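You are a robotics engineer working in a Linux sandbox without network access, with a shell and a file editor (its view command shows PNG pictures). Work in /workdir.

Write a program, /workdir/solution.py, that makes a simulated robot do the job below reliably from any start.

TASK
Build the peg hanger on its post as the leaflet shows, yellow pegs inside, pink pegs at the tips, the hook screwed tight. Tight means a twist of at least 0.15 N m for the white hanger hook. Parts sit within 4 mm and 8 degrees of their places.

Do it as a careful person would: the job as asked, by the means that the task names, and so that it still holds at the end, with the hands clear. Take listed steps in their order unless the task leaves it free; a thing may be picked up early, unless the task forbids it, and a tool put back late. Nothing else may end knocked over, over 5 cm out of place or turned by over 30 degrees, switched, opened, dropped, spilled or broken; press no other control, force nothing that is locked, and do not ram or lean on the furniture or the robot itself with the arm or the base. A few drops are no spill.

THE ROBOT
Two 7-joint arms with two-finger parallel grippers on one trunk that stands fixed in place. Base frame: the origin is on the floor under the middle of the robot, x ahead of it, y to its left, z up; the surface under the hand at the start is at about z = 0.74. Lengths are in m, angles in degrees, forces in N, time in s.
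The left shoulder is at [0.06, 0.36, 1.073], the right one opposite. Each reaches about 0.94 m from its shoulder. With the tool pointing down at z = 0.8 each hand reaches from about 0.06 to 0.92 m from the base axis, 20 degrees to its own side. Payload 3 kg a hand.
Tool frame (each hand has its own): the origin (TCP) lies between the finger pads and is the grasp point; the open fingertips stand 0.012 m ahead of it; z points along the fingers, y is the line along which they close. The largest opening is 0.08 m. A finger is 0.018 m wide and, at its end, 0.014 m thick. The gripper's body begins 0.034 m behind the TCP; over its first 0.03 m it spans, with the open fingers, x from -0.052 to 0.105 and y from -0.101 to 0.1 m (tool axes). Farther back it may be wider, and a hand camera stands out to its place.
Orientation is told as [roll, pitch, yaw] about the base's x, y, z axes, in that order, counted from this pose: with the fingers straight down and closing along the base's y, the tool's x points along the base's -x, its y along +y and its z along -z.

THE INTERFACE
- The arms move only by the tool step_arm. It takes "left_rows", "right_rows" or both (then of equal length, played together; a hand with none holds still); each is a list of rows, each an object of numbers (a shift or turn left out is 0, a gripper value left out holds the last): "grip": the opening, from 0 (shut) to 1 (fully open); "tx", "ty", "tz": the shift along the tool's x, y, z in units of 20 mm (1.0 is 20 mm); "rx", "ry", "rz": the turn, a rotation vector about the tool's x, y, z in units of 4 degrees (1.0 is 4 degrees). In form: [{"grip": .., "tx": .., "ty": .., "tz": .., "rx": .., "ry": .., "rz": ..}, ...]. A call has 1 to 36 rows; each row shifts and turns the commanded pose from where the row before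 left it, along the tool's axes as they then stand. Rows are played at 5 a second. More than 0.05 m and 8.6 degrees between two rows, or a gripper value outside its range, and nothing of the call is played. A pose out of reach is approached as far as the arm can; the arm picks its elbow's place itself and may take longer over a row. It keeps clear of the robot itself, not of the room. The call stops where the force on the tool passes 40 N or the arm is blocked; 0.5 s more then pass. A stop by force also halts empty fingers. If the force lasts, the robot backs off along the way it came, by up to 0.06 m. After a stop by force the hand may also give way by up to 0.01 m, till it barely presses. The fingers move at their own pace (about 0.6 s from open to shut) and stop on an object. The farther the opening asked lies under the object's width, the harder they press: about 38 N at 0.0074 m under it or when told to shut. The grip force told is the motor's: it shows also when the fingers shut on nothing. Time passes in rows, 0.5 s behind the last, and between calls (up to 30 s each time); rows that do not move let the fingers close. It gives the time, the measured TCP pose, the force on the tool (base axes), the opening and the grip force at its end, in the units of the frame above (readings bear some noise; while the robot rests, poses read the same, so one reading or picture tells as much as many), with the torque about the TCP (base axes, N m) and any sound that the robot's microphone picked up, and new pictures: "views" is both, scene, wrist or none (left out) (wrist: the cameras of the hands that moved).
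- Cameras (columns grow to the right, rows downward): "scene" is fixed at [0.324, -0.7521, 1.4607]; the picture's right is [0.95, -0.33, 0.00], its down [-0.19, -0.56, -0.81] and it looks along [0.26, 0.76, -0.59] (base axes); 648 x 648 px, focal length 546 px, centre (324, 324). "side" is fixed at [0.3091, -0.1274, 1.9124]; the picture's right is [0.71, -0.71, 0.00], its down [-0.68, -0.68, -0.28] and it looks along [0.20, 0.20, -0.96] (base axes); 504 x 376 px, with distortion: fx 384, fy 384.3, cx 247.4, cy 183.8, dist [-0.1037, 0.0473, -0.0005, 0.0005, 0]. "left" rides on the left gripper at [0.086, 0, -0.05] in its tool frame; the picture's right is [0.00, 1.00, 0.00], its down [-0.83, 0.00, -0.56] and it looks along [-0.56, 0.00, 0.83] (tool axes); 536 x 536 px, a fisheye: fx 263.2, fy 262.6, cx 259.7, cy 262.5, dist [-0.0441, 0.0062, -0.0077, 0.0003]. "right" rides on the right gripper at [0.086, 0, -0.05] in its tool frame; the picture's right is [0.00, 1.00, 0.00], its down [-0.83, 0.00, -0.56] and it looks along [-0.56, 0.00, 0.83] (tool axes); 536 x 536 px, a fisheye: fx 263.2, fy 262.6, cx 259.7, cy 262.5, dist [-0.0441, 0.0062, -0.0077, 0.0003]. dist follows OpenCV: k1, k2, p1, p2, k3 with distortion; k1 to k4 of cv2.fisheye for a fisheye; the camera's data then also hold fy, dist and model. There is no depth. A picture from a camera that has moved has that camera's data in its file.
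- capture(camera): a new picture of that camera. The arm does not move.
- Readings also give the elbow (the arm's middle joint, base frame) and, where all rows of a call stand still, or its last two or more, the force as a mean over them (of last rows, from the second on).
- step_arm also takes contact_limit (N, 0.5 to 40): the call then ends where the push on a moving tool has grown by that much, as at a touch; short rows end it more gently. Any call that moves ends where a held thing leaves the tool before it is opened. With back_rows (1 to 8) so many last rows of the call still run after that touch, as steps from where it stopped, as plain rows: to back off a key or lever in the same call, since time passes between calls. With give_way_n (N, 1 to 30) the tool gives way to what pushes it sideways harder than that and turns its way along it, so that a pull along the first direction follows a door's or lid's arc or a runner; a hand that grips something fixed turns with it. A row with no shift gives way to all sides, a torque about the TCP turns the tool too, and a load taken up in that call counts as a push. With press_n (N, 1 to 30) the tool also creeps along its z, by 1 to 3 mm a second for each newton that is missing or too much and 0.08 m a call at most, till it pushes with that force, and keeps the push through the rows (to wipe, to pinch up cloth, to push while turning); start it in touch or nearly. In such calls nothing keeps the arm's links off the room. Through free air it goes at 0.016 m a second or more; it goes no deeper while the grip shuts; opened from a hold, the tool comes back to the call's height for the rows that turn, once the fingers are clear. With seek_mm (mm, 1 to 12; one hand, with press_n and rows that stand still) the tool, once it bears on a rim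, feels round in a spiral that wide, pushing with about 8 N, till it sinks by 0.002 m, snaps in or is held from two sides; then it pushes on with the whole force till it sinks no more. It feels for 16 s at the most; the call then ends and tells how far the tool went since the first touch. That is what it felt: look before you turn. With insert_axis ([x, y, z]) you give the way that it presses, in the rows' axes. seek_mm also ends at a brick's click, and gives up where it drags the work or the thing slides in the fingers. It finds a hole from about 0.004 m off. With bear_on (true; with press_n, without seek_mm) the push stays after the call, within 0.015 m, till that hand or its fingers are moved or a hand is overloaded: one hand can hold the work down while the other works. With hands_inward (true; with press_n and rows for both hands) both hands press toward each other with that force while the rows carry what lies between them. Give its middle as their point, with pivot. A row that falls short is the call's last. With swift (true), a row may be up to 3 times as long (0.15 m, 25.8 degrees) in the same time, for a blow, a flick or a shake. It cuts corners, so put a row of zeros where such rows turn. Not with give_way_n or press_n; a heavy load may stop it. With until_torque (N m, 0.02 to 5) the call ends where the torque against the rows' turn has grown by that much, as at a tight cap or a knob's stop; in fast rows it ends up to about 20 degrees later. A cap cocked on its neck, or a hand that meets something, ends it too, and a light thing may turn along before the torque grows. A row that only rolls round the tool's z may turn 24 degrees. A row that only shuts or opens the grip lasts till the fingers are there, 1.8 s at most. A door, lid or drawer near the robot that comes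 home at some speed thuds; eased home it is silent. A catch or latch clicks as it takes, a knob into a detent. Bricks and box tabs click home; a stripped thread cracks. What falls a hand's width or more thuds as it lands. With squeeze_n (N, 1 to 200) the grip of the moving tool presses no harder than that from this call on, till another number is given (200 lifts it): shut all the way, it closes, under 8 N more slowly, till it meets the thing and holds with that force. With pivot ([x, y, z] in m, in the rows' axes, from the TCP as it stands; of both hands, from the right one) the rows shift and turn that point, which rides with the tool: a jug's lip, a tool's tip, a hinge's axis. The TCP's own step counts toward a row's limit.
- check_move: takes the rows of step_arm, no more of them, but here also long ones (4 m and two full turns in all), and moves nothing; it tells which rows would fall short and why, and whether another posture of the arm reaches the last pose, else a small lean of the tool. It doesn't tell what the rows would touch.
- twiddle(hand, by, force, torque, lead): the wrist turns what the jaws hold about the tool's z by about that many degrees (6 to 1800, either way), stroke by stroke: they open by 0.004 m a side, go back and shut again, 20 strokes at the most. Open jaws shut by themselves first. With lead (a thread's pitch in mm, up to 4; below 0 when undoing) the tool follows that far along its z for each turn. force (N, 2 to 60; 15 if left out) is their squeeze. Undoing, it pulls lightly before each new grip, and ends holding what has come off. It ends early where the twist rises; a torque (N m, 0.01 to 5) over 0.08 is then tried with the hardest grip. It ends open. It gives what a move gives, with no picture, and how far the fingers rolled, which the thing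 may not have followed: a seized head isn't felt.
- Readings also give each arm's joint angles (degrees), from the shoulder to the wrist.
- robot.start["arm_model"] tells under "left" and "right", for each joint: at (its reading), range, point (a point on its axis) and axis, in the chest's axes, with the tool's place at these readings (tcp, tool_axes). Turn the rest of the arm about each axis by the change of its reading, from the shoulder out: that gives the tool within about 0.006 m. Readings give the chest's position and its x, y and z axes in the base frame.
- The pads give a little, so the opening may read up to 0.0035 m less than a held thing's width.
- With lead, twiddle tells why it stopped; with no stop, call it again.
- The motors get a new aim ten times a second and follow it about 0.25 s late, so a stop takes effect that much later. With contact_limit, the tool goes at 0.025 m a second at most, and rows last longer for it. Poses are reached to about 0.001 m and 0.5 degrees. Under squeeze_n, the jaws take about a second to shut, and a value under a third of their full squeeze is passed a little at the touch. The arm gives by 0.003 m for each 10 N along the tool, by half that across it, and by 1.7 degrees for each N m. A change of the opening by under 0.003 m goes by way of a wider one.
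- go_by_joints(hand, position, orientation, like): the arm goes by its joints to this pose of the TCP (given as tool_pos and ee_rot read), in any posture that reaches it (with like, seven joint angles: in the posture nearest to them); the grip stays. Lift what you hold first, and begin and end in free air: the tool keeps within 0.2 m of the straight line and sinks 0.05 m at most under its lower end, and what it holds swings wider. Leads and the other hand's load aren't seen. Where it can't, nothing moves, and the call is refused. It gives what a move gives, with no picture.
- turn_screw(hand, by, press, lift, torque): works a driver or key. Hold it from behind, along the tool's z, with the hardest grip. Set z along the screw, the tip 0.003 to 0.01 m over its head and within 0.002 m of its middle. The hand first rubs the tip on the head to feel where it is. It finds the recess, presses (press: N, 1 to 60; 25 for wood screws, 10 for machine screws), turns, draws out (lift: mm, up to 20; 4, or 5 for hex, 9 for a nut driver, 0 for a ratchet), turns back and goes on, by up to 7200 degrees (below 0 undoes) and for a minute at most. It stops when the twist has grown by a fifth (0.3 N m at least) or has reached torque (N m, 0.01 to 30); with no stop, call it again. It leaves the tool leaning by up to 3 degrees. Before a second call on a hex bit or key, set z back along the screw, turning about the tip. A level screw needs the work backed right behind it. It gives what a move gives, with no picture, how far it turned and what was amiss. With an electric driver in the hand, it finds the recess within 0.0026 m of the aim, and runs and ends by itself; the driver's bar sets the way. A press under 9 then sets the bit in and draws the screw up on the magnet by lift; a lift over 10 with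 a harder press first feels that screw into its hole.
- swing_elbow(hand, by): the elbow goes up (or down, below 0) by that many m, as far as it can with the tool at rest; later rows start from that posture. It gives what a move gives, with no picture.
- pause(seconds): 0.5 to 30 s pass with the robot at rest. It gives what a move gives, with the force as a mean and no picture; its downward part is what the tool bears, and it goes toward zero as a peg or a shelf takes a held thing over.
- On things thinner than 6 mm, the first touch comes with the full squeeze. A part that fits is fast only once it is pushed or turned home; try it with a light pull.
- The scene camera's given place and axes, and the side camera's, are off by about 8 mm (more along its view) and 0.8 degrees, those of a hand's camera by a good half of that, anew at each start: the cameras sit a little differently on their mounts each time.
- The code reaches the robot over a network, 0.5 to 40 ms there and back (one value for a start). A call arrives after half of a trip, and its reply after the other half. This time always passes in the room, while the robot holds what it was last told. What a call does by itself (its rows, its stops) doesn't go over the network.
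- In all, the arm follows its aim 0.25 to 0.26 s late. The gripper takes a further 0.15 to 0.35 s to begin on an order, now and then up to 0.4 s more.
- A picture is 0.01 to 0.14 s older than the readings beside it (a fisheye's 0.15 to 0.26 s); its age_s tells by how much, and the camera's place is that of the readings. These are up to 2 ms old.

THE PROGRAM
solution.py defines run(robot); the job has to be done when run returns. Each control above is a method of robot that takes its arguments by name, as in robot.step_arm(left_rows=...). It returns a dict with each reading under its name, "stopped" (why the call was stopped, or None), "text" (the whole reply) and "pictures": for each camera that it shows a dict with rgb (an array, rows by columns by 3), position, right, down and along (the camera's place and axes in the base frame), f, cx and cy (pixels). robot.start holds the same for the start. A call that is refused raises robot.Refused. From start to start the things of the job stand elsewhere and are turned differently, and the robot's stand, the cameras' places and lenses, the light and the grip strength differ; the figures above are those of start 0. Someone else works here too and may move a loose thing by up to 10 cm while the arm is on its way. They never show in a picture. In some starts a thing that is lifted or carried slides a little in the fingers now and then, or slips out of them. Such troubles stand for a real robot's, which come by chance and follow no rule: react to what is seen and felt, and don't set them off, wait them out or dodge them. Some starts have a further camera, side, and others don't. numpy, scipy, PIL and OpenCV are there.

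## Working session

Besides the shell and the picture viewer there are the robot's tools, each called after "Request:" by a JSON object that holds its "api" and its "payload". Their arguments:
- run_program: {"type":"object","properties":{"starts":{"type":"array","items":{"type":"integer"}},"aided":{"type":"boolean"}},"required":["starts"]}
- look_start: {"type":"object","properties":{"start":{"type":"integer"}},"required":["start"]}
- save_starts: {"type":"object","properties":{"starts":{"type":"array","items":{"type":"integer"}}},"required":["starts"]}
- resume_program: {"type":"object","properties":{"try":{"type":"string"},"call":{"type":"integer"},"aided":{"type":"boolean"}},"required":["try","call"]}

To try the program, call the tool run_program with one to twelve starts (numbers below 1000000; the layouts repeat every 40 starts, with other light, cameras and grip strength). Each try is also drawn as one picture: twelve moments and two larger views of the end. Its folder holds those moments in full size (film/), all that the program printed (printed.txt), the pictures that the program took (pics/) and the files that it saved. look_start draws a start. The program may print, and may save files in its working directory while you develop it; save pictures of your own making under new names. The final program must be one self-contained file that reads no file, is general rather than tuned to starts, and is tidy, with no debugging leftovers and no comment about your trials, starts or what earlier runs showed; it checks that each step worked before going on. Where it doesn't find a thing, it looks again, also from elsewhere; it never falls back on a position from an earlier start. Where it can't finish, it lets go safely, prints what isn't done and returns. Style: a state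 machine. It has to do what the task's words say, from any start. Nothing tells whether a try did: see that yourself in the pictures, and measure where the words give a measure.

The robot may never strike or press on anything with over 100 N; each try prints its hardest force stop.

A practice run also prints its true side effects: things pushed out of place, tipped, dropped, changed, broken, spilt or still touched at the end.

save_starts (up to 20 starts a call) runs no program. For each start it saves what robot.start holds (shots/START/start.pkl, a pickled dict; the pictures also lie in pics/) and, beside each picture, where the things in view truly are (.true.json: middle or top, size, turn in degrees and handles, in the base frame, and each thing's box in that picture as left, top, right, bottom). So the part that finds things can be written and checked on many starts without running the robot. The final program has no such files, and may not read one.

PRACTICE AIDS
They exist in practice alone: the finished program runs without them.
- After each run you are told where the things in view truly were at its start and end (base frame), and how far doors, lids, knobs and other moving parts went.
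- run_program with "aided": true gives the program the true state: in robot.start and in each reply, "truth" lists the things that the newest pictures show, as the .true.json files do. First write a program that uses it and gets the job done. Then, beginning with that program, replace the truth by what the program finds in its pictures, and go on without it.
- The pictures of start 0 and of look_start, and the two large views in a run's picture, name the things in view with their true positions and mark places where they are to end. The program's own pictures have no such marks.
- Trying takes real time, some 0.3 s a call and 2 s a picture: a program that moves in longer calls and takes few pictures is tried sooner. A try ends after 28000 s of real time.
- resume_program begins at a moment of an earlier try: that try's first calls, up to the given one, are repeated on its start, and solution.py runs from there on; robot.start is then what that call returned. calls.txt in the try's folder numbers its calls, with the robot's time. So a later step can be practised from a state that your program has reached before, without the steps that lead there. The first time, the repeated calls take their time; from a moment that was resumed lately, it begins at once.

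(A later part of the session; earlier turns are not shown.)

```bash
cd /workdir; wc -l src/*; cat src/10_basics* src/40_hand*
```

```text
   123 src/10_basics.py
   288 src/20_shapes.py
   418 src/30_vision.py
   323 src/40_hand.py
   307 src/50_plan.py
   507 src/55_model.py
   550 src/60_job.py
  2516 total
"""Builds the peg hanger on its post: hub, six arms, hook, yellow pegs, pink pegs.

The hand cameras are calibrated on the post and find every part by fitting its outline.
A state machine (class Job) then takes one part at a time from where it lies to its seat.
Lengths are in metres and angles in degrees; shapes are drawn in millimetres.
"""
import collections
import contextlib
import functools
import itertools

import cv2
import numpy as np
from scipy.ndimage import gaussian_filter, gaussian_filter1d, label, maximum_filter1d
from scipy.optimize import least_squares
from scipy.spatial import ConvexHull
from scipy.spatial.transform import Rotation

MM = 0.001
TABLE = 0.74
EYE = np.eye(4)
DOWN = np.diag([-1.0, 1.0, -1.0, 1.0])


class Setback(Exception):
    """A step did not work; the job goes on from a fresh look."""


MISHAPS = Setback, LookupError, ValueError


# ---------------------------------------------------------------- poses (4 x 4 matrices)

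def shift(x=0.0, y=0.0, z=0.0):
    pose = np.eye(4)
    pose[:3, 3] = x, y, z
    return pose


def turn(x=0.0, y=0.0, z=0.0):
    """The turn by a rotation vector."""
    pose = np.eye(4)
    pose[:3, :3] = cv2.Rodrigues(np.radians([x, y, z]))[0]
    return pose


def swing(start, end):
    """The least turn that takes one direction to another."""
    hinge = np.cross(start, end) + [1e-9, 0, 0]
    return turn(*unit(hinge) * np.degrees(np.arctan2(norm(hinge), np.dot(start, end))))


def framed(origin, axes):
    pose = shift(*origin)
    pose[:3, :3] = Rotation.from_matrix(np.transpose(axes)).as_matrix()
    return pose


def inverse(pose):
    back = np.eye(4)
    back[:3, :3] = pose[:3, :3].T
    back[:3, 3] = -pose[:3, 3] @ pose[:3, :3]
    return back


def carried(pose, points):
    return np.asarray(points) @ pose[:3, :3].T + pose[:3, 3]


def spot(pose):
    return pose[:3, 3]


def rotation_of(pose):
    return Rotation.from_matrix(pose[:3, :3]).as_rotvec(degrees=True)


def bearing(ray):
    return np.degrees(np.arctan2(ray[1], ray[0]))


def yaw_of(pose):
    return bearing(pose[:, 0])


def lean_of(pose):
    return np.degrees(np.arccos(np.clip(pose[2, 2], -1, 1)))


def plumbed(tool):
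    """A tool pose turned about its origin, by the least angle, to point straight down."""
    return shift(*spot(tool)) @ swing(tool[:3, 2], [0, 0, -1]) @ shift(*-spot(tool)) @ tool


def raised(pose, height):
    return shift(z=height) @ pose


def nudged(pose, by):
    """The pose after a shift (mm) and a turn in its own axes."""
    return pose @ shift(*np.multiply(by[:3], MM)) @ turn(*by[3:6])


def apart(one, other):
    """The distance and the angle between two poses."""
    step = inverse(one) @ other
    return norm(spot(step)), norm(rotation_of(step))


def norm(vectors):
    return np.linalg.norm(vectors, axis=-1)


def unit(vectors):
    return vectors / (norm(vectors)[..., None] + 1e-12)


def wrapped(angle, period=360.0):
    return (angle + period / 2) % period - period / 2


def first(item):
    return item[0]


# ---------------------------------------------------------------- the hands

ROW_KEYS = ("tx", "ty", "tz", "rx", "ry", "rz")
FULL_OPENING = 0.08
REACH = (0.26, 0.708)
ROLL_LIMIT = 152
ELBOW_ROOM = 0.11


class Rig:
    """The robot and its newest readings."""

    def __init__(self, robot):
        self.robot, self.readings = robot, robot.start

    def call(self, control, **arguments):
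        try:
            self.readings = getattr(self.robot, control)(**arguments)
        except self.robot.Refused as refusal:
            raise Setback(f"{control} was refused: {refusal}") from None
        return self.readings["stopped"]


class Linkage:
    """An arm's joints. Like the robot, it follows a path with the least joint motion."""

    def __init__(self, model, chest):
        self.zero, self.ranges = np.array(model["at"]), np.array(model["range"])
        self.points, self.axes = carried(chest, model["point"]), unit(np.array(model["axis"]) @ chest[:3, :3].T)
        self.tool = chest @ framed(model["tcp"], model["tool_axes"])

    def frames(self, joints):
        """The tool's pose, the joints' places and the Jacobian."""
        moved, points, axes = EYE, [], []
        for point, axis, angle in zip(self.points, self.axes, joints - self.zero):
            points.append(carried(moved, point))
            axes.append(moved[:3, :3] @ axis)
            moved = moved @ shift(*point) @ turn(*axis * angle) @ shift(*-point)
        tool = moved @ self.tool
        return tool, np.array(points), np.c_[np.cross(axes, spot(tool) - points), axes].T

    def follow(self, joints, pose):
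        for share in (0.5, 1, 1):
            tool, _, jacobian = self.frames(joints)
            miss = np.r_[spot(pose) - spot(tool), np.radians(rotation_of(pose @ inverse(tool)))]
            step = jacobian.T @ np.linalg.solve(jacobian @ jacobian.T + 1e-4 * np.eye(6), miss)
            joints = joints + share * np.degrees(step)
        return joints

    def swings(self, joints, way):
        """The postures that the elbow passes as it swings one way with the tool at rest."""
        tool, postures, last = self.frames(joints)[0], [], way * np.array([1, 0, -1, 0, 1, 0, 0])
        for _ in range(10):
            idle = np.linalg.svd(self.frames(joints)[2])[2][-1]
            last = idle * np.sign(idle @ last)
            joints = self.follow(joints + 15 * last, tool)
            postures.append(joints)
        return postures

    def postures(self, joints, poses):
        return list(itertools.accumulate(poses, self.follow, initial=joints))[1:]

    def elbow(self, joints):
        return self.frames(joints)[1][3]

    def unease(self, joints, wall):
        """Over 1 where the elbow leans far or nears the wall, or where a joint nears its end."""
        shoulder, elbow, wrist = self.frames(joints)[1][[0, 3, 4]]
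        side = unit(np.cross(wrist - shoulder, [0, 0, 1]))
        lean = abs(side @ (elbow - shoulder)) / (norm(np.cross(elbow - shoulder, unit(wrist - shoulder))) + 0.03)
        spare = np.delete(np.minimum(joints - self.ranges[:, 0], self.ranges[:, 1] - joints), 3).min()
        return max(lean / 0.45, abs(joints[[0, 2]]).max() / 95, (20 - spare) / 12, (elbow[1] - wall + 0.16) / 0.045)


class Hand:
    """One arm with its gripper and camera. The aim is the pose last asked of it."""

    def __init__(self, rig, side):
        self.rig, self.side = rig, side
        self.sign = 1 if side == "left" else -1
        start = rig.readings
        self.linkage = Linkage(start["arm_model"][side], framed(start["chest position"], start["chest axes"]))
        self.shoulder = self.linkage.points[0]
        self.mount, self.wood, self.aim = MOUNT, None, self.pose
        self.load, self.hold, self.tare, self.active = None, None, np.zeros(3), True

    def reading(self, name):
        return np.array(self.rig.readings[f"{self.side}_{name}"])

    @property
    def pose(self):
        pose = shift(*self.reading("tool_pos"))
        pose[:3, :3] = Rotation.from_euler("xyz", self.reading("ee_rot"), degrees=True).as_matrix()
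        return pose @ DOWN

    @property
    def width(self):
        return float(self.reading("gripper_width"))

    @property
    def force(self):
        """The force on the tool; a steady mean if the hand has just rested."""
        return self.reading("mean force" if f"{self.side}_mean force" in self.rig.readings else "wrist_force")

    def wrist(self, tool):
        """Where the wrist is for a tool pose, and the last joint's turn from mid-range."""
        axis = tool[:3, 2]
        knuckle = spot(tool) - 0.2104 * axis
        ray = knuckle - self.shoulder
        outward = unit(ray - (ray @ axis) * axis)
        roll = np.degrees(np.arctan2(-outward @ tool[:3, 1], -outward @ tool[:3, 0]))
        return knuckle - 0.088 * outward, wrapped(roll + 45 * self.sign)

    def backbend(self, tool, wrist):
        """By how much the tool points higher than the forearm does with the elbow up."""
        ray = wrist - self.shoulder
        stretch, level = norm(ray), norm(ray[:2])
        slope = np.arctan2(-ray[2], level) + np.arccos((stretch ** 2 + 0.0476) / (0.786 * stretch)) + 0.21
        return np.degrees(np.arcsin(np.sin(slope) * tool[:2, 2] @ ray[:2] / level + np.cos(slope) * tool[2, 2]))

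    def strain(self, tool):
        """Zero for an easy pose, growing toward the arm's limits, infinite beyond them."""
        wrist, roll = self.wrist(tool)
        stretch = norm(wrist - self.shoulder)
        if not REACH[0] < stretch < REACH[1] or abs(roll) > ROLL_LIMIT or lean_of(tool @ DOWN) > 78:
            return np.inf
        bend = self.backbend(tool, wrist)
        if bend > 20:
            return np.inf
        terms = (stretch - REACH[1]) / 0.02 + 2, (abs(roll) - ROLL_LIMIT) / 20 + 1, bend / 10
        return sum(max(0.0, term) for term in terms)

    def within_reach(self, tool):
        wrist, roll = self.wrist(tool)
        return REACH[0] - 0.01 < norm(wrist - self.shoulder) < REACH[1] + 0.006 and abs(roll) < ROLL_LIMIT + 8

    def attitude(self, tool):
        """A pose as position, lean and a heading that is counted within the wrist's range."""
        hinge = np.cross([0, 0, -1], tool[:3, 2])
        lean = unit(hinge) * lean_of(tool @ DOWN)
        heading = yaw_of(turn(*-lean) @ tool @ DOWN)
        ray = spot(tool) - self.shoulder
        expected = bearing(ray) + self.wrist(tool)[1] - 45 * self.sign
        return np.r_[spot(tool), lean, expected + wrapped(heading - expected)]

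    def line(self, start, end, stride=0.04, twist=7.5):
        """The poses along the straight way from one pose to another."""
        states = self.attitude(start), self.attitude(end)
        change = states[1] - states[0]
        count = int(max(norm(change[:3]) / stride, np.hypot(norm(change[3:6]), change[6]) / twist) + 0.999)
        return [shift(*state[:3]) @ turn(*state[3:6]) @ turn(z=state[6]) @ DOWN
                for state in np.linspace(*states, max(count, 1) + 1)[1:]]

    def play(self, poses, opening=None, **options):
        """Goes through the poses; returns why it was stopped, if it was."""
        for done in range(0, len(poses), 36):
            rows = []
            for pose in poses[done:done + 36]:
                step = inverse(self.aim) @ pose
                rows.append(dict(zip(ROW_KEYS, np.r_[spot(step) / 0.02, rotation_of(step) / 4].round(5).tolist())))
                self.aim = pose
            if opening is not None:
                rows[0]["grip"] = float(opening / FULL_OPENING)
            stopped = self.rig.call("step_arm", **{self.side + "_rows": rows}, **options)
            distance, angle = apart(self.aim, self.pose)
            if not stopped and (distance > 4 * MM or angle > 1.5): log("  SHORT", round(distance / MM, 1), round(angle, 1), [l[:150] for l in self.rig.readings["text"].split("\n") if not l.startswith(("left_", "right_", "chest", "time"))])  #DEV
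            if stopped or distance > 4 * MM or angle > 1.5:
                self.aim = self.pose
            self.check_load()
            if stopped:
                return stopped
        return None

    def unload(self):
        """Notes that the load stays where it is now; returns it."""
        part, self.load = self.load, None
        part.pose = self.pose @ self.hold
        return part

    @property
    def has_dropped(self):
        return self.load is not None and self.width < 1.5 * MM

    def check_load(self):
        if self.has_dropped:
            raise Setback(f"the {self.load.shape.name} slipped out")

    def fly(self, poses, opening=None):
        """Goes through poses in free air."""
        stopped = self.play(poses, opening)
        if stopped or apart(self.pose, poses[-1])[0] > 0.012:
            raise Setback(f"the {self.side} hand did not arrive ({stopped})")

    def go(self, goal, opening=None, stride=0.04):
        self.fly(self.line(self.aim, goal, stride), opening)

    def travel(self, space, goal, opening=None):
        """Goes to a goal by a free way, and stops to set the elbow where it would drift too far."""
        width = opening or self.width
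        corners = [self.aim, *space.route(self, goal, width)]
        poses = [pose for start, end in zip(corners, corners[1:]) for pose in self.line(start, end)]

        def unease(joints, count):
            way = [self.aim, *poses, raised(goal, -0.04)][:count + 2]
            return max(self.linkage.unease(posture, space.walls[1]) for posture in self.linkage.postures(joints, way))

        def roomy(pose):
            return space.travel_gap(self, pose, width) > 0.02

        while poses:
            joints, count = self.reading("joint angles"), len(poses)
            if unease(joints, count) > 1:
                count = next((n for n in range(6 if roomy(self.aim) else 1, count) if roomy(poses[n - 1])), count)
                if roomy(self.aim) and unease(joints, count + 2) > 1:
                    self.swing_elbow(lambda posture: unease(posture, count + 4))
                ahead = self.linkage.postures(self.reading("joint angles"), poses[:count])
                limit = max(space.walls[1] - ELBOW_ROOM, self.linkage.elbow(joints)[1] + 5 * MM)
                count = next((n for n, posture in enumerate(ahead) if self.linkage.elbow(posture)[1] > limit), count)
                if not count:
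                    raise Setback("the elbow would come too near the wall")
            self.fly(poses[:count], opening)
            del poses[:count]

    def swing_elbow(self, unease):
        joints = self.reading("joint angles")
        swings = [self.linkage.swings(joints, way) for way in (1, -1)]
        options = [swing[:count] for swing in swings for count in range(1, len(swing) + 1)]
        best = min([[joints]] + options, key=lambda postures: unease(postures[-1]) + 0.02 * len(postures))
        log("swing", self.side, len(best), round(unease(joints), 2), round(unease(best[-1]), 2))  #DEV
        with contextlib.suppress(Setback):
            for posture in best[::-3][::-1]:
                self.rig.call("go_by_joints", hand=self.side, like=posture.tolist(),
                              position=self.reading("tool_pos").tolist(), orientation=self.reading("ee_rot").tolist())
        self.aim = self.pose

    def feel(self, goal, stride, limit):
        """Goes to a goal unless it touches something on the way; returns whether it did."""
        for _ in range(2):
            if not self.play(self.line(self.aim, goal, stride), contact_limit=limit):
                return False
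            if norm(self.push()) > 0.8:
                break
        return True

    def push(self):
        """The steady force on the tool, beyond what it bore in free air."""
        self.rest()
        return self.force - self.tare

    def corrected(self, target, point):
        """The aim that brings a point of the tool most of the way to where it is at the target."""
        miss = carried(target, point) - carried(self.pose, point)
        skew = rotation_of(target @ inverse(self.pose))
        pivot = shift(*carried(self.aim, point))
        return shift(*miss * [0.8, 0.8, 1]) @ pivot @ turn(*0.7 * skew) @ inverse(pivot) @ self.aim

    def settle(self, target, point=(0, 0, 0), tolerance=0.35 * MM):
        for _ in range(4):
            miss = carried(target, point) - carried(self.pose, point)
            if norm(miss * [1, 1, 0.3]) < tolerance and apart(target, self.pose)[1] < 0.6:
                break
            self.play(self.line(self.aim, self.corrected(target, point)))

    def slide(self, target, point, heights, limit):
        """Goes to each of these heights (mm) over a target, which gives way to a push from the side.

        Returns whether something stopped it.
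        """
        for height in heights:
            miss, push = carried(self.pose, point) - carried(target, point), (self.force - self.tare) * [1, 1, 0]
            if norm(push) > 2:
                target = shift(*unit(push) * (unit(push) @ miss + 0.15 * MM * norm(push))) @ target
            stride = MM if abs(miss[2] / MM - height) < 8.5 else 3 * MM
            touched = self.feel(self.corrected(raised(target, height * MM), point), stride, limit)
            log("    slide", round(height, 1), ((carried(self.pose, point) - carried(target, point)) / MM).round(1), (self.force - self.tare).round(1), touched)  #DEV
            if touched or abs(self.force[2] - self.tare[2]) > limit + 1:
                return True
        return False

    def ease_off(self, most):
        """Rises, by up to so many mm, until the load no longer presses on anything."""
        for _ in np.arange(0, most, 2):
            if self.push()[2] < 0.7:
                break
            self.go(raised(self.aim, 2 * MM))

    def roll(self, angle, stride, **options):
        """Turns about the tool's axis, clockwise as seen from behind; returns whether it was stopped."""
        angles = np.linspace(0, angle, int(abs(angle) / stride + 0.999) + 1)[1:]
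        return self.play([self.aim @ turn(z=angle) for angle in angles], **options) is not None

    def seek(self):
        """Feels round for the way in, then pushes home."""
        down = (self.aim[:3, :3].T @ [0, 0, -1]).tolist()
        self.rig.call("step_arm", **{self.side + "_rows": [{}] * 3}, press_n=3, seek_mm=3, insert_axis=down)
        self.aim = self.pose
        self.check_load()

    def rub(self, step):
        """Moves along the table while the fingertips press down."""
        down = (self.aim[:3, :3].T @ [0, 0, -1]).tolist()
        way = self.line(self.aim, shift(*step) @ self.aim, 4 * MM)
        self.play([self.aim] * 3 + way, press_n=4, insert_axis=down, contact_limit=15)
        self.aim = self.pose

    def grip(self, opening):
        self.rig.call("step_arm", **{self.side + "_rows": [{"grip": float(opening / FULL_OPENING)}]})

    def rest(self):
        self.rig.call("pause", seconds=0.5)
        self.check_load()

    def look(self):
        self.rest()
        if self.load is not None:
            self.load.pose = self.pose @ self.hold
        self.tare = self.force
        view = View(self.rig.robot.capture(camera=self.side)["pictures"][self.side], self)
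        if self.wood is None:
            self.wood = view.wood
        return view
```

```bash
cd /workdir; cat src/50_plan* src/55_model*
```

```text
# ---------------------------------------------------------------- the room

def find_wall(view, axis, along, across):
    """The foot of a wall: where the wood gives way to a bluer tone."""
    points = np.full((len(along), len(across), 3), TABLE)
    points[..., axis], points[..., 1 - axis] = along[:, None], across
    seen = view.shows(points.reshape(-1, 3)).reshape(points.shape[:2])
    rows = seen.mean(1) > 0.4
    blue = np.percentile(np.where(seen, sample(view.tone, view.project(points))[..., 2], 9), 20, axis=1)[rows]
    wood = blue < (np.median(blue[:40]) + np.median(blue[-15:])) / 2
    return along[rows][wood].max() if wood.any() else along[-1]


def find_leaflet(views, low, high):
    """Where between two lines of y a leaflet stands, white within its edges and less so around them."""
    ring = np.concatenate([np.linspace(start, end, 10, False)
                           for start, end in zip(oblong(2, 2), np.roll(oblong(2, 2), 1, 0))])
    probes = np.concatenate([stacked(ring * np.add([148.5, 210], margin) + [148.5, 0], [0])
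                             for margin in (-9, -22, 9, 22)])
    poses = [shift(x, y, TABLE) @ turn(z=yaw) for x in np.arange(0.74, 1.0, 0.012)
             for y in np.arange(low, high, 0.015) for yaw in range(-15, 16, 3)]
    points = np.array([carried(pose @ SHEET, probes * MM) for pose in poses])
    signs = np.repeat([1, -1], len(probes) // 2)
    scores = sum(view.likeness("white", view.project(points)) @ signs for view in views)
    return fit(LEAFLET, poses[scores.argmax()], views, (8, 8, 3, 0, 0, 2))


# ---------------------------------------------------------------- keeping clear

HAND_BULK = np.array([[[-31, -104, -120], [31, 104, -60]], [[-56, -21, -88], [-28, 21, -43]],
                      [[72, -21, -89], [113, 21, -42]], [[28, -8, -103], [82, 8, -63]],
                      [[-47, -47, -260], [47, 47, -117]], [[-26, -96, -165], [26, 96, -117]]]) * MM
WRIST_RADIUS = 0.085
FINGERS = slice(-6, None)


@functools.cache
def hand_boxes(millimetres):
    """The hand as boxes; the last six are the fingers, with room to spare sideways."""
    boxes = np.r_[HAND_BULK, gripper_shape(millimetres * MM).boxes()]
    boxes[FINGERS] += np.array([[-1, -1, 0], [1, 1, 0]]) * MM
    return boxes


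def backed(tool, pose, distance):
    """A tool pose on its way to a part in this pose: from above if both are fairly upright, else along the fingers."""
    return raised(tool, distance) if lean_of(pose) < 20 and lean_of(tool @ DOWN) < 45 else tool @ shift(z=-distance)


class Space:
    """The free space between the walls (x of the back one, y of the left one) and some things."""

    def __init__(self, walls, things):
        self.walls = walls
        self.points = np.concatenate([np.zeros((0, 3))] + [thing.points() for thing in things])

    def near(self, low, high):
        return self.points[((self.points > low - 0.03) & (self.points < high + 0.03)).all(1)]

    def box_gaps(self, boxes, pose):
        """Each box's distance from the nearest thing or wall, and its height over the table."""
        middles = carried(pose, boxes.mean(1))
        spans = np.ptp(boxes, axis=1) / 2 @ abs(pose[:3, :3]).T
        low, high = middles - spans, middles + spans
        gaps = np.minimum((self.walls - high[:, :2]).min(1), 0.03)
        near = self.near(low.min(0), high.max(0))
        if len(near):
            local = carried(inverse(pose), near)
            outside = np.maximum(np.maximum(boxes[:, None, 0] - local, local - boxes[:, None, 1]), 0)
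            gaps = np.minimum(gaps, np.sqrt(np.einsum("bpk,bpk->bp", outside, outside).min(1)))
        return gaps, low[:, 2] - TABLE

    def part_gap(self, shape, pose):
        """A part's distance from the nearest thing or wall."""
        corners = carried(pose, np.concatenate(shape.corners))
        near = carried(inverse(pose), self.near(corners.min(0), corners.max(0)))
        gaps = [(near @ normals.T - depths).max(1).min(initial=0.03) for normals, depths, _, _ in shape.solids]
        return min(*gaps, (self.walls - corners[:, :2]).min())

    def hand_gaps(self, hand, tool, opening):
        """The room around the fingers and around the rest of the hand."""
        gaps = np.minimum(*self.box_gaps(hand_boxes(round(opening / MM)), tool))
        wrist = hand.wrist(tool)[0]
        around = min(*self.walls - wrist[:2], wrist[2] - TABLE, norm(self.points - wrist).min(initial=1)) - WRIST_RADIUS
        return gaps[FINGERS].min(), min(gaps[:-6].min(), around)

    def crowding(self, hand, tool, opening, pose=EYE):
        """What it costs to bring the tool to a part in this pose; infinite where it cannot be done."""
        least = 1.0
        for distance in (0, 0.02, 0.05, 0.08):
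            passed = backed(tool, pose, distance)
            if hand.strain(passed) == np.inf:
                return np.inf
            fingers, body = self.hand_gaps(hand, passed, opening)
            least = min(least, body)
            if fingers < 0.5 * MM or least < 3 * MM:
                return np.inf
        return 3 * max(0.0, 1 - least / 0.012)

    def travel_gap(self, hand, tool, opening):
        gap = min(self.hand_gaps(hand, tool, opening))
        if hand.load is not None:
            shape, pose = hand.load.shape, tool @ hand.hold
            gap = min(gap, self.part_gap(shape, pose), shape.bottom(pose) - TABLE)
        return gap

    def route(self, hand, goal, opening):
        """The corners of a free way from the hand's aim to a goal, with as wide a margin as there is."""
        start = hand.aim
        ends = [(end, self.travel_gap(hand, end, opening)) for end in (start, goal)]
        ends[1] = goal, max(ends[1][1], 2.5 * MM)
        least = min(0.2 * MM, ends[0][1])
        far = norm(spot(goal)[:2] - spot(start)[:2]) > 0.07
        ways = [out + back[::-1] for out in self.exits(hand, start, far) for back in self.exits(hand, goal, far)]
        ways.sort(key=lambda way: norm(np.diff([spot(pose) for pose in way], axis=0)).sum() + 0.02 * len(way))

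        def passable(pose, margin):
            wanted = min([margin] + [gap - MM + 0.1 * apart(end, pose)[0] for end, gap in ends])
            return hand.within_reach(pose) and self.travel_gap(hand, pose, opening) >= max(wanted, least)

        def free(one, other, margin):
            key = one.tobytes(), other.tobytes(), margin
            if key not in checked:
                checked[key] = all(passable(pose, margin) for pose in hand.line(one, other, 0.015, 10)[::-1])
            return checked[key]

        checked = {}
        for margin, way in itertools.product((0.012, 0.006, 0.003), ways):
            legs = sorted(zip(way, way[1:]), key=lambda leg: norm(spot(leg[0]) - spot(leg[1])))
            if all(free(*leg, margin) for leg in legs):
                return way[1:]
        raise Setback(f"no free way for the {hand.side} hand")

    def exits(self, hand, pose, far):
        """Short ways out of a pose: straight up, or first to one side."""
        lowest = self.box_gaps(hand_boxes(0), pose)[1].min() - 0.025
        if hand.load is not None:
            lowest = min(lowest, hand.load.shape.bottom(pose @ hand.hold) - TABLE)
        least = max(0.0, 0.08 - lowest) if far else 0.0
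        ways = [[pose, raised(pose, least + more)] if least + more else [pose]
                for more in (0, 0.025, 0.05, 0.08, 0.12, 0.18)]
        for step in polygon(1, 6):
            near, aside = shift(*0.025 * step) @ pose, shift(*0.13 * step) @ pose
            ways += [[pose, side, raised(side, least + more)] for side in (near, aside) for more in (0.03, 0.12)]
            ways.append([pose, raised(pose, least + 0.05), raised(aside, least + 0.12)])
        behind = pose @ shift(z=-0.08)
        return ways + [[pose, behind, raised(behind, least + more)] for more in (0, 0.08)]


# ---------------------------------------------------------------- grasps

Grasp = collections.namedtuple("Grasp", "tool width cost drop", defaults=[0.0])
Move = collections.namedtuple("Move", "cost hand part grasp seat goal tow", defaults=[None])
Drag = collections.namedtuple("Drag", "hand part tool step")
SPARE_OPENING = 11 * MM
TILTS = 0, 10, -10, 20, -20, 30, -30, 40, -40


def tip_depth(tilt):
    """How far the fingertips reach below the grasp point (mm)."""
    return 12 * np.cos(np.radians(tilt)) + 9.5 * abs(np.sin(np.radians(tilt)))


def from_above(x, z, heading, tilt, width, cost=0.0):
    tool = shift(x * MM, 0, z * MM) @ turn(z=heading) @ DOWN @ turn(y=tilt)
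    return Grasp(tool, width * MM, cost + abs(tilt) / 15 + (tilt / 40) ** 2)


def slanting(floor, side, heading, tilt, width, cost):
    """A grasp whose fingertips keep off two planes: one at a height, and one to the side that they point to."""
    sine, cosine = abs(np.sin(np.radians(tilt))), np.cos(np.radians(tilt))
    tips = shift(np.sign(tilt) * (1.5 - side + 9.5 * cosine) * MM, 0, (floor + 9.5 * sine) * MM)
    return Grasp(turn(z=heading) @ tips @ DOWN @ turn(y=tilt) @ shift(z=-12 * MM), width * MM, cost)


def lying_peg_grasp(heading, tilt):
    """A slanting grasp of a peg's head that keeps the fingers off the table; the peg is let go half way in."""
    width, half = (20.2, 7) if heading % 180 else (14, 10.1)
    return slanting(-4.7, half, heading, tilt, width, 6 + abs(abs(tilt) - 45) / 10)._replace(drop=28 * MM)


def shank_grasp(side, x, heading, tilt):
    """A grasp across the shank of a peg that lies on one of its sides, to lay it down elsewhere."""
    width, half = (13, 4.25) if side % 180 else (8.5, 6.3)
    grasp = from_above(x, 1.5 - half + tip_depth(tilt), heading, tilt, width, 9)
    return grasp._replace(tool=turn(z=side) @ turn(y=90) @ grasp.tool)


def rolled_arm_grasp(roll, x, heading, tilt):
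    """A slanting grasp of an arm that lies on its side or its back, to stand it on end."""
    width, half = (9.8, 8) if roll % 180 else (16, 4.9)
    grasp = from_above(x, 1.5 - half + tip_depth(tilt), heading, tilt, width, 2)
    return grasp._replace(tool=shift(z=4.9 * MM) @ turn(x=roll) @ grasp.tool)


def all_round(shape, grasps, step):
    """The grasps turned in steps about the shape's axis, but for those in which the hand would hit the shape."""
    space = Space(np.full(2, np.inf), [Part(shape, EYE)])
    turned = [grasp._replace(tool=turn(z=yaw) @ grasp.tool) for grasp in grasps for yaw in range(0, 360, step)]
    return [grasp for grasp in turned
            if space.box_gaps(hand_boxes(round((grasp.width + SPARE_OPENING) / MM)), grasp.tool)[0].min() > 0]


def hub_grasps():
    """By the pin or by a tab; from the side for a hub that lies upside down."""
    pin = [from_above(0, floor + tip_depth(tilt), 0, tilt, 11.4, cost)
           for floor, cost in ((36.5, 0), (40, 4)) for tilt in TILTS]
    tabs = [from_above(36, 20 + tip_depth(tilt), heading, tilt, 6, 3) for heading in (0, 180) for tilt in TILTS]
    sideways = [from_above(44, 32, heading, sign * tilt, 6, 3)
                for heading, sign in ((0, 1), (180, -1)) for tilt in (90, 104)]
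    return all_round(HUB, pin, 20) + all_round(HUB, tabs + sideways, 60)


def arm_grasps():
    bar = [from_above(x, 1.5 + tip_depth(tilt), heading, tilt, 16, (x - 25) / 50 + 0.5 * (heading == 0))
           for x in (25, 45, 70, 95, 112) for heading in (0, 180) for tilt in TILTS]
    socket = [from_above(0.1, 11.3 + tip_depth(tilt), heading, tilt, 21, 1.5)
              for heading in (90, 270) for tilt in TILTS]
    sideways = [slanting(10.8, 8, heading, sign * tilt, 21, 5) for heading in (90, 270) for sign in (1, -1)
                for tilt in (35, 45, 55)]
    return bar + socket + sideways + [rolled_arm_grasp(roll, 88, heading, sign * tilt) for roll in (90, 180, 270)
                                      for heading, sign in ((0, 1), (180, -1)) for tilt in (15, 25, 40)]


def hook_grasps():
    """By the ring's wire or across the ring; by the boss or the disc for a hook that lies on its side."""
    steep = -95, -80, -65, 65, 80, 95
    wire = [from_above(0, RING, 0, tilt, 8.7) for tilt in TILTS + steep]
    wire = [grasp._replace(tool=grasp.tool @ shift(z=-21.5 * MM)) for grasp in wire]
    ring = [from_above(0, RING + 2, 90, tilt, 50.1, 3) for tilt in TILTS + steep]
    boss = [from_above(4 * np.sign(tilt), 6.5 + tip_depth(tilt), 0, tilt, 30) for tilt in (-68, 68)]
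    disc = [Grasp(shift(37 * MM, 0, 2.2 * MM) @ turn(y=-90) @ turn(z=roll), 4.4 * MM, 2.0) for roll in (90, -90)]
    return all_round(HOOK, wire + ring, 180) + all_round(HOOK, boss + disc, 20)


def peg_grasps():
    """By the head or the shank. For a slot with little room, the peg is let go before it is home."""
    headings = 0, 90, 180, 270
    head = [from_above(0, 1.3 + tip_depth(tilt), heading, tilt, *((20.2, 2.5) if heading % 180 else (14, 0)))
            for heading in headings for tilt in range(-30, 31, 5)]
    early = [grasp._replace(cost=grasp.cost + drop / 9, drop=drop * MM) for grasp in head for drop in (18, 36)]
    lying = [lying_peg_grasp(heading, sign * tilt)
             for heading in headings for sign in (1, -1) for tilt in (30, 40, 50, 60, 75, 90)]
    shank = [shank_grasp(side, x, heading, tilt)
             for side in headings for x in (15, 27, 42) for heading in (0, 180) for tilt in (0, 25, -25, 45, -45)]
    return head + early + lying + shank


@functools.cache
def grasps_of(shape):
    return {HUB: hub_grasps, ARM: arm_grasps, HOOK: hook_grasps}.get(shape, peg_grasps)()


def presses_on(part):
    """Tool poses in which the shut fingertips hover just over the top of a part, the best first."""
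    points, way = part.points(), part.lengthwise
    choices = np.random.default_rng(0).uniform([-35, -0.46, -9, 0], [60, 0.46, 9, 360], (8000, 4))
    for tilt, share, side, heading in sorted(choices, key=lambda choice: norm(choice[:3] / [30, 0.3, 9])):
        place = part.middle + share * np.ptp(points @ way) * way
        place[2] = points[norm((points - place)[:, :2]) < 0.017, 2].max(initial=place[2]) + 3 * MM
        tip = np.array([-np.clip(tilt, -9, 9), side, 12]) * MM
        yield shift(*place) @ turn(z=heading) @ DOWN @ turn(y=tilt) @ shift(*-tip)


def sweep(step):
    """The shifts along a step on the table, the farthest first."""
    return [shift(*step * share) for share in np.linspace(1, 0, int(norm(step) / 0.012) + 2)]


def shunning(tool, shunned):
    """The surcharge for a tool pose that is like those at which something went wrong."""
    return sum(2.0 for other in shunned if norm(spot(tool) - spot(other)) < 0.012 and apart(tool, other)[1] < 16)


def best_move(walls, things, offers, goals, grasps, shunned):
    """The cheapest way for one hand to take one of the offered parts to one of the goals.

    Offers are (cost, hand, part) and goals are (cost, seat, pose of the part).
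    """
    options = []
    for (price, hand, part), grasp in itertools.product(offers, grasps):
        taking = price + grasp.cost + hand.strain(part.pose @ grasp.tool)
        if taking < np.inf:
            options += [Move(taking + cost + hand.strain(goal @ grasp.tool), hand, part, grasp, seat, goal)
< truncated lines 287-554 >
        part.pose, match = max(fits, key=lambda item: item[1] + 0.03 * seat.holds(Part(shape, item[0])))
        log("  read seat", shape.name, round(match, 2), say(inverse(seat.pose) @ part.pose))  #DEV
        if match > SURE + 0.1 and self.lacks(part):
            self.parts.append(part)
            self.put(part, seat if seat.holds(part) else None)

    def lacks(self, part):
        """Whether a find may be one of the missing parts."""
        return part.shape in self.missing() and all(norm(part.middle - other.middle) > 0.025
                                                    for other in self.parts if other.shape is part.shape)

    def engagement(self, part):
        """How far a part has to rise to be sure to be out of any seat."""
        for seat in self.seats[part.shape] + self.holes:
            offset = spot(part.pose) - spot(seat.pose)
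            if seat is part.seat or norm(offset[:2]) < 6 * MM and 0 < offset[2] < seat.depth:
                return seat.depth
        return 0.0

    def admit(self, shape, found):
        """Takes up the best of the finds that are neither known already nor known to be false."""
        for merit, pose in sorted(found, key=lambda item: -item[0]):
            part = Part(shape, pose)
            doubts = sum(norm(part.middle - ghost.middle) < 0.005 for ghost in self.ghosts if ghost.shape is shape)
            if merit > 0.36 + 0.1 * doubts and self.lacks(part):
                log("  found", shape.name, say(pose), round(merit, 2))  #DEV
                self.parts.append(part)

    def find_rack(self, view):
        """Looks for the rack around its last place."""
        shape, middle = self.rack_top(), spot(self.rack.pose)
        others = [thing for thing in self.things(self.rack) if thing.seat not in self.holes]
        chart = Chart(view, shape.colour, middle[:2] - 0.3, middle[:2] + 0.3, TABLE, others)
        guesses = [chart.best_shift(shape, self.rack.pose @ turn(z=yaw), 0.13)[1] for yaw in range(-42, 43, 6)]
        pose, match = max((fit(shape, guess, [view], ON_TABLE, COARSE, others) for guess in guesses),
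                          key=lambda item: item[1])
        log("  find rack", say(pose), round(match, 2))  #DEV
        if match > SURE:
            self.move(self.rack, pose)
        return match > SURE


# ---------------------------------------------------------------- what to move next

def tipped(part):
    return part.shape in (HUB, HOOK) and lean_of(part.pose) > ASLANT - 10


def setting_down(part):
    """How a part is put on the table.

    A peg lies, and an arm that has rolled over is stood on end. A hub or a hook that has
    tipped over is turned back far enough to settle upright by itself.
    """
    if part.shape in PEGS.values():
        return max(part.shape.rests[:4], key=lambda rest: rest[2, :3] @ part.pose[2, :3])
    if part.shape is ARM and lean_of(part.pose) > 50 and abs(part.pose[2, 0]) < 0.7:
        return shift(z=10.4 * MM) @ turn(y=-90)
    if tipped(part):
        pose = turn(*unit(np.cross(part.pose[:3, 2], [0, 0, 1])) * (lean_of(part.pose) - ASLANT)) @ part.pose
        return raised(pose, -part.shape.bottom(pose))
    return EYE


class Planner:
    """Picks the hand, the part, the grasp and the seat for the next move."""

    def __init__(self, bench, hands):
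        self.bench, self.both_hands, self.shunned = bench, hands, []

    @property
    def hands(self):
        return [hand for hand in self.both_hands if hand.load is None]

    def next_move(self, shape):
        """Parts that lie about go first, the nearest first; of the pegs' slots, the hardest to reach."""
        parts = sorted(self.bench.loose(shape), key=self.distance)
        seats = self.bench.vacant(self.bench.seats[shape])
        strays = [part for part in parts if part.seat is None]
        goals, outlets = seats + self.bench.spare_holes(shape), {}
        for part in strays:
            move = self.direct([part], self.priced(goals, [part]))
            if move is None:
                outlets[part] = self.priced(goals, [part]) | self.onward([part], goals, self.table_seats(part))
                move = self.direct([part], outlets[part])
            if move:
                return self.rescue(move) or move
        if strays:
            return next(filter(None, (self.freeing(part, outlets[part]) for part in strays)), None)
        moves = [self.direct(parts, self.priced([seat], parts)) for seat in seats]
        for seat, move in zip(seats, moves):
            relay = move is None and self.direct(parts, self.onward(parts, [seat], self.bench.spare_holes(shape)))
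            if relay:
                return relay
        return max(filter(None, moves), key=first, default=None)

    def distance(self, part):
        return norm(part.middle[:2] - self.bench.post.middle[:2])

    def direct(self, parts, prices, ignored=()):
        """The cheapest move of one of the parts to one of the seats for which there is a price."""
        if not (parts and prices):
            return None
        shape = parts[0].shape
        offers = [(0.5 * (not hand.active) + 4 * min(self.distance(part), 0.25), hand, part)
                  for hand in self.hands for part in parts]
        goals = [(price, seat, pose) for seat, price in prices.items() for pose in seat.poses(shape)]
        return best_move(self.bench.walls, self.bench.things(*ignored), offers, goals, grasps_of(shape), self.shunned)

    def priced(self, seats, parts):
        """The seats, each with how much an arm in it would be in the way of the arms that still lie around."""
        others = [other for other in self.bench.loose(ARM) if other not in parts and parts[0].shape is ARM]
        return {seat: sum(4 * max(0.0, 1 - norm((other.middle - carried(seat.pose, ARM.middle))[:2]) / 0.2)
                          for other in others) for seat in seats}

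    def onward(self, parts, seats, stops):
        """The stops from which such a part can be taken on to one of the seats, each with what that costs."""
        prices, ignored = self.priced(seats, parts), parts if len(parts) == 1 else ()
        moves = {stop: self.direct([Part(parts[0].shape, stop.pose)], prices, ignored) for stop in stops}
        return {stop: move.cost for stop, move in moves.items() if move}

    def graspable(self, shape, pose, space, effort=1.5):
        return any(space.crowding(hand, pose @ grasp.tool, grasp.width + SPARE_OPENING, pose) < effort
                   for grasp in grasps_of(shape) for hand in self.hands if hand.strain(pose @ grasp.tool) < effort)

    def rescue(self, move):
        """A move or a drag that first gets a part out of a corner in which this move would shut it."""
        strays = [part for part in self.bench.parts if part.seat is None]
        placed = Part(move.part.shape, move.goal)
        for part in strays:
            if part is move.part or self.distance(part) > 0.3 or move.seat.parent is None:
                continue
            afterwards = Space(self.bench.walls, self.bench.things(part, move.part) + [placed])
            if self.graspable(part.shape, part.pose, afterwards):
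                continue
            stops = dict.fromkeys(self.table_seats(part), 0.0)
            rescue = self.direct([part], stops)
            if not rescue and not self.graspable(part.shape, part.pose, self.bench.space(*strays), np.inf):
                rescue = self.drag(part, stops)[0]
            if rescue:
                return rescue
        return None

    def freeing(self, part, outlets):
        """What frees a part that cannot be gripped: a drag or, where that bodes ill, lifting the hanger away."""
        drag, frees = self.drag(part, outlets)
        tried = sum(norm(spot(tool) - part.middle) < 0.1 for tool in self.shunned)
        return drag if frees and tried < 2 and lean_of(drag.tool @ DOWN) < 35 else self.hoist(part) or drag

    def drag(self, part, outlets):
        """A way to shift a part along the table, and whether it frees the part for an outlet.

        It is the shortest that does so even if the part lags, else the one that does most to get it into the open.
        """
        space = self.bench.space(part)
        poses = [shift(*place - part.middle[:2]) @ part.pose for place in PLACES]
        opening = [carried(pose, part.shape.middle)[:2] for pose in poses
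                   if space.part_gap(part.shape, pose) > 0.015 and self.graspable(part.shape, pose, space)]
        options = []
        for drag in self.pulls(part, space):
            outcomes = [Part(part.shape, shift(*share * drag.step) @ part.pose) for share in (0.65, 0.9)]
            freed = [moved for moved in outcomes
                     if self.graspable(part.shape, moved.pose, space, 3) and self.direct([moved], outlets, [part])]
            if freed == outcomes:
                return drag, True
            remoteness = norm((opening or PLACES[:1]) - outcomes[1].middle[:2]).min()
            remoteness -= 2 * min(self.distance(outcomes[1]), 0.2)
            options.append((remoteness - 0.1 * len(freed), drag))
        return min(options, key=first, default=(0, None))[1], False

    def pulls(self, part, space):
        """The ways to pull a part with the shut fingers on its top, short ones first."""
        if part.shape.bottom(part.pose) > LEVELS[1] + 0.015:
            return
        least = min(3 * MM, space.part_gap(part.shape, part.pose) - MM)
        heading = turn(z=bearing(part.lengthwise))[:2, :2]
        steps = [heading @ way * length for length in (0.04, 0.07, 0.1, 0.02) for way in polygon(1, 16)]
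        steps = [step for step in steps if (part.middle[:2] + step > (0.39, -0.3)).all()
                 and all(space.part_gap(part.shape, moved @ part.pose) >= least for moved in sweep(step))]
        presses = self.presses(part, space)
        for step in steps:
            for hand, tool in presses[::len(presses) // 200 + 1]:
                if all(space.crowding(hand, moved @ raised(tool, -7 * MM), 0.0) < np.inf for moved in sweep(step)):
                    yield Drag(hand, part, tool, step)
                    break

    def presses(self, part, space):
        """The hands and tool poses with which the shut fingers get onto a part."""
        return [(hand, tool) for tool in presses_on(part) for hand in self.hands
                if hand.strain(tool) < np.inf and not shunning(tool, self.shunned)
                and space.crowding(hand, tool, 0.0) < np.inf]

    def hoist(self, part):
        """A move in which one hand lifts the hanger, so that the other can get at a part under it."""
        if not self.bench.built(ARM) or self.distance(part) > UNDER_HANGER or part.middle[2] > TABLE + 0.09:
            return None
        handle = (self.bench.built(HOOK) or self.bench.built(HUB))[0]
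        helpers = [hand for hand, _ in self.presses(part, self.bench.space(part, *self.bench.hanger()))]
        offers = [(-5 * np.log(helpers.count(helper)), hand, handle)
                  for hand, helper in itertools.permutations(self.hands) if helper in helpers]
        grasps = [grasp for grasp in grasps_of(handle.shape)
                  if lean_of(grasp.tool @ DOWN) < 45 and grasp.width > 8 * MM]
        lifted = [(0.0, handle.seat, raised(handle.pose, LIFT - 0.04))]
        return best_move(self.bench.walls, self.bench.things(), offers, lifted, grasps, self.shunned)

    def clearing(self, shape):
        """While the hanger is aloft: a move or a drag that takes a part away from the post."""
        for part in self.bench.loose(shape):
            if part.seat is None and self.distance(part) < UNDER_HANGER:
                stops, holes = self.table_seats(part), self.bench.spare_holes(shape)
                onward = self.onward([part], self.bench.vacant(self.bench.seats[shape]) + holes, stops)
                outlets = dict.fromkeys(stops, 30.0) | onward | dict.fromkeys(holes, 0.0)
                return self.direct([part], outlets) or self.drag(part, outlets)[0]
        return None

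    def tow(self):
        """A move that pulls the rack, by one of its pegs, out from under the hanger's tips."""
        rack = self.bench.rack
        axis = carried(inverse(rack.pose), spot(self.bench.post.pose))
        away = (np.clip(axis, RACK.cloud.min(0), RACK.cloud.max(0)) - axis) @ rack.pose[:3, :3].T * [1, 1, 0]
        if norm(away) > 0.162:
            return None
        moves = []
        for peg in (part for part in self.bench.parts if part.seat in self.bench.holes):
            offset = peg.middle - rack.middle
            price = 40 * abs(np.cross(unit(away), offset)[2]) - 10 * unit(away) @ offset
            grasps = [grasp for grasp in grasps_of(peg.shape) if not grasp.drop]
            moves.append(best_move(self.bench.walls, self.bench.things(), [(price, hand, peg) for hand in self.hands],
                                   [(0.0, peg.seat, peg.pose)], grasps, self.shunned))
        move = min(filter(None, moves), key=first, default=None)
        step = unit(away) * min(0.038, 0.185 - norm(away))
        return move and move._replace(tow=step)

    def way_out(self, hand, stops):
        """A move that puts the hand's load down in one of these seats, else on the table."""
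        part, space = hand.load, self.bench.space(hand.load)
        grasp, moves = Grasp(inverse(hand.hold), hand.width, 0.0, 28 * MM), []
        for stop in stops + self.table_seats(part):
            for goal in stop.poses(part.shape):
                tool = raised(goal, min(grasp.drop, stop.depth) + 2 * MM) @ grasp.tool
                cost = space.crowding(hand, tool, hand.width + SPARE_OPENING, goal) + hand.strain(tool)
                cost += 5 * norm(spot(tool) - spot(hand.pose)) + 4 * (stop.parent is None)
                cost += shunning(tool, self.shunned)
                moves.append(Move(cost, hand, part, grasp, stop, goal))
        return min((move for move in moves if move.cost < np.inf), key=first, default=None)

    def table_seats(self, part):
        """A few roomy places on the table."""
        points = self.bench.space(part).points[:, :2]
        gaps = np.array([norm(points - place).min() for place in PLACES])
        gaps = np.minimum(gaps, (self.bench.walls - PLACES).min(1) - 0.06)
        gaps = np.minimum(gaps, norm(PLACES - self.bench.post.middle[:2]) - UNDER_HANGER + 0.065)
        chosen = []
        for index in np.argsort(0.1 * abs(PLACES[:, 1] - 0.1) - np.minimum(gaps, 0.12)):
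            if gaps[index] > 0.075 and len(chosen) < 4 and all(norm(PLACES[index] - other) > 0.09 for other in chosen):
                chosen.append(PLACES[index])
        rest = setting_down(part)
        rest = shift(*-carried(rest, part.shape.centre if tipped(part) else part.shape.middle)[:2]) @ rest
        return [Seat(None, shift(*place, TABLE) @ turn(z=yaw) @ rest, 0)
                for place in chosen for yaw in range(0, 360, 30)]
```

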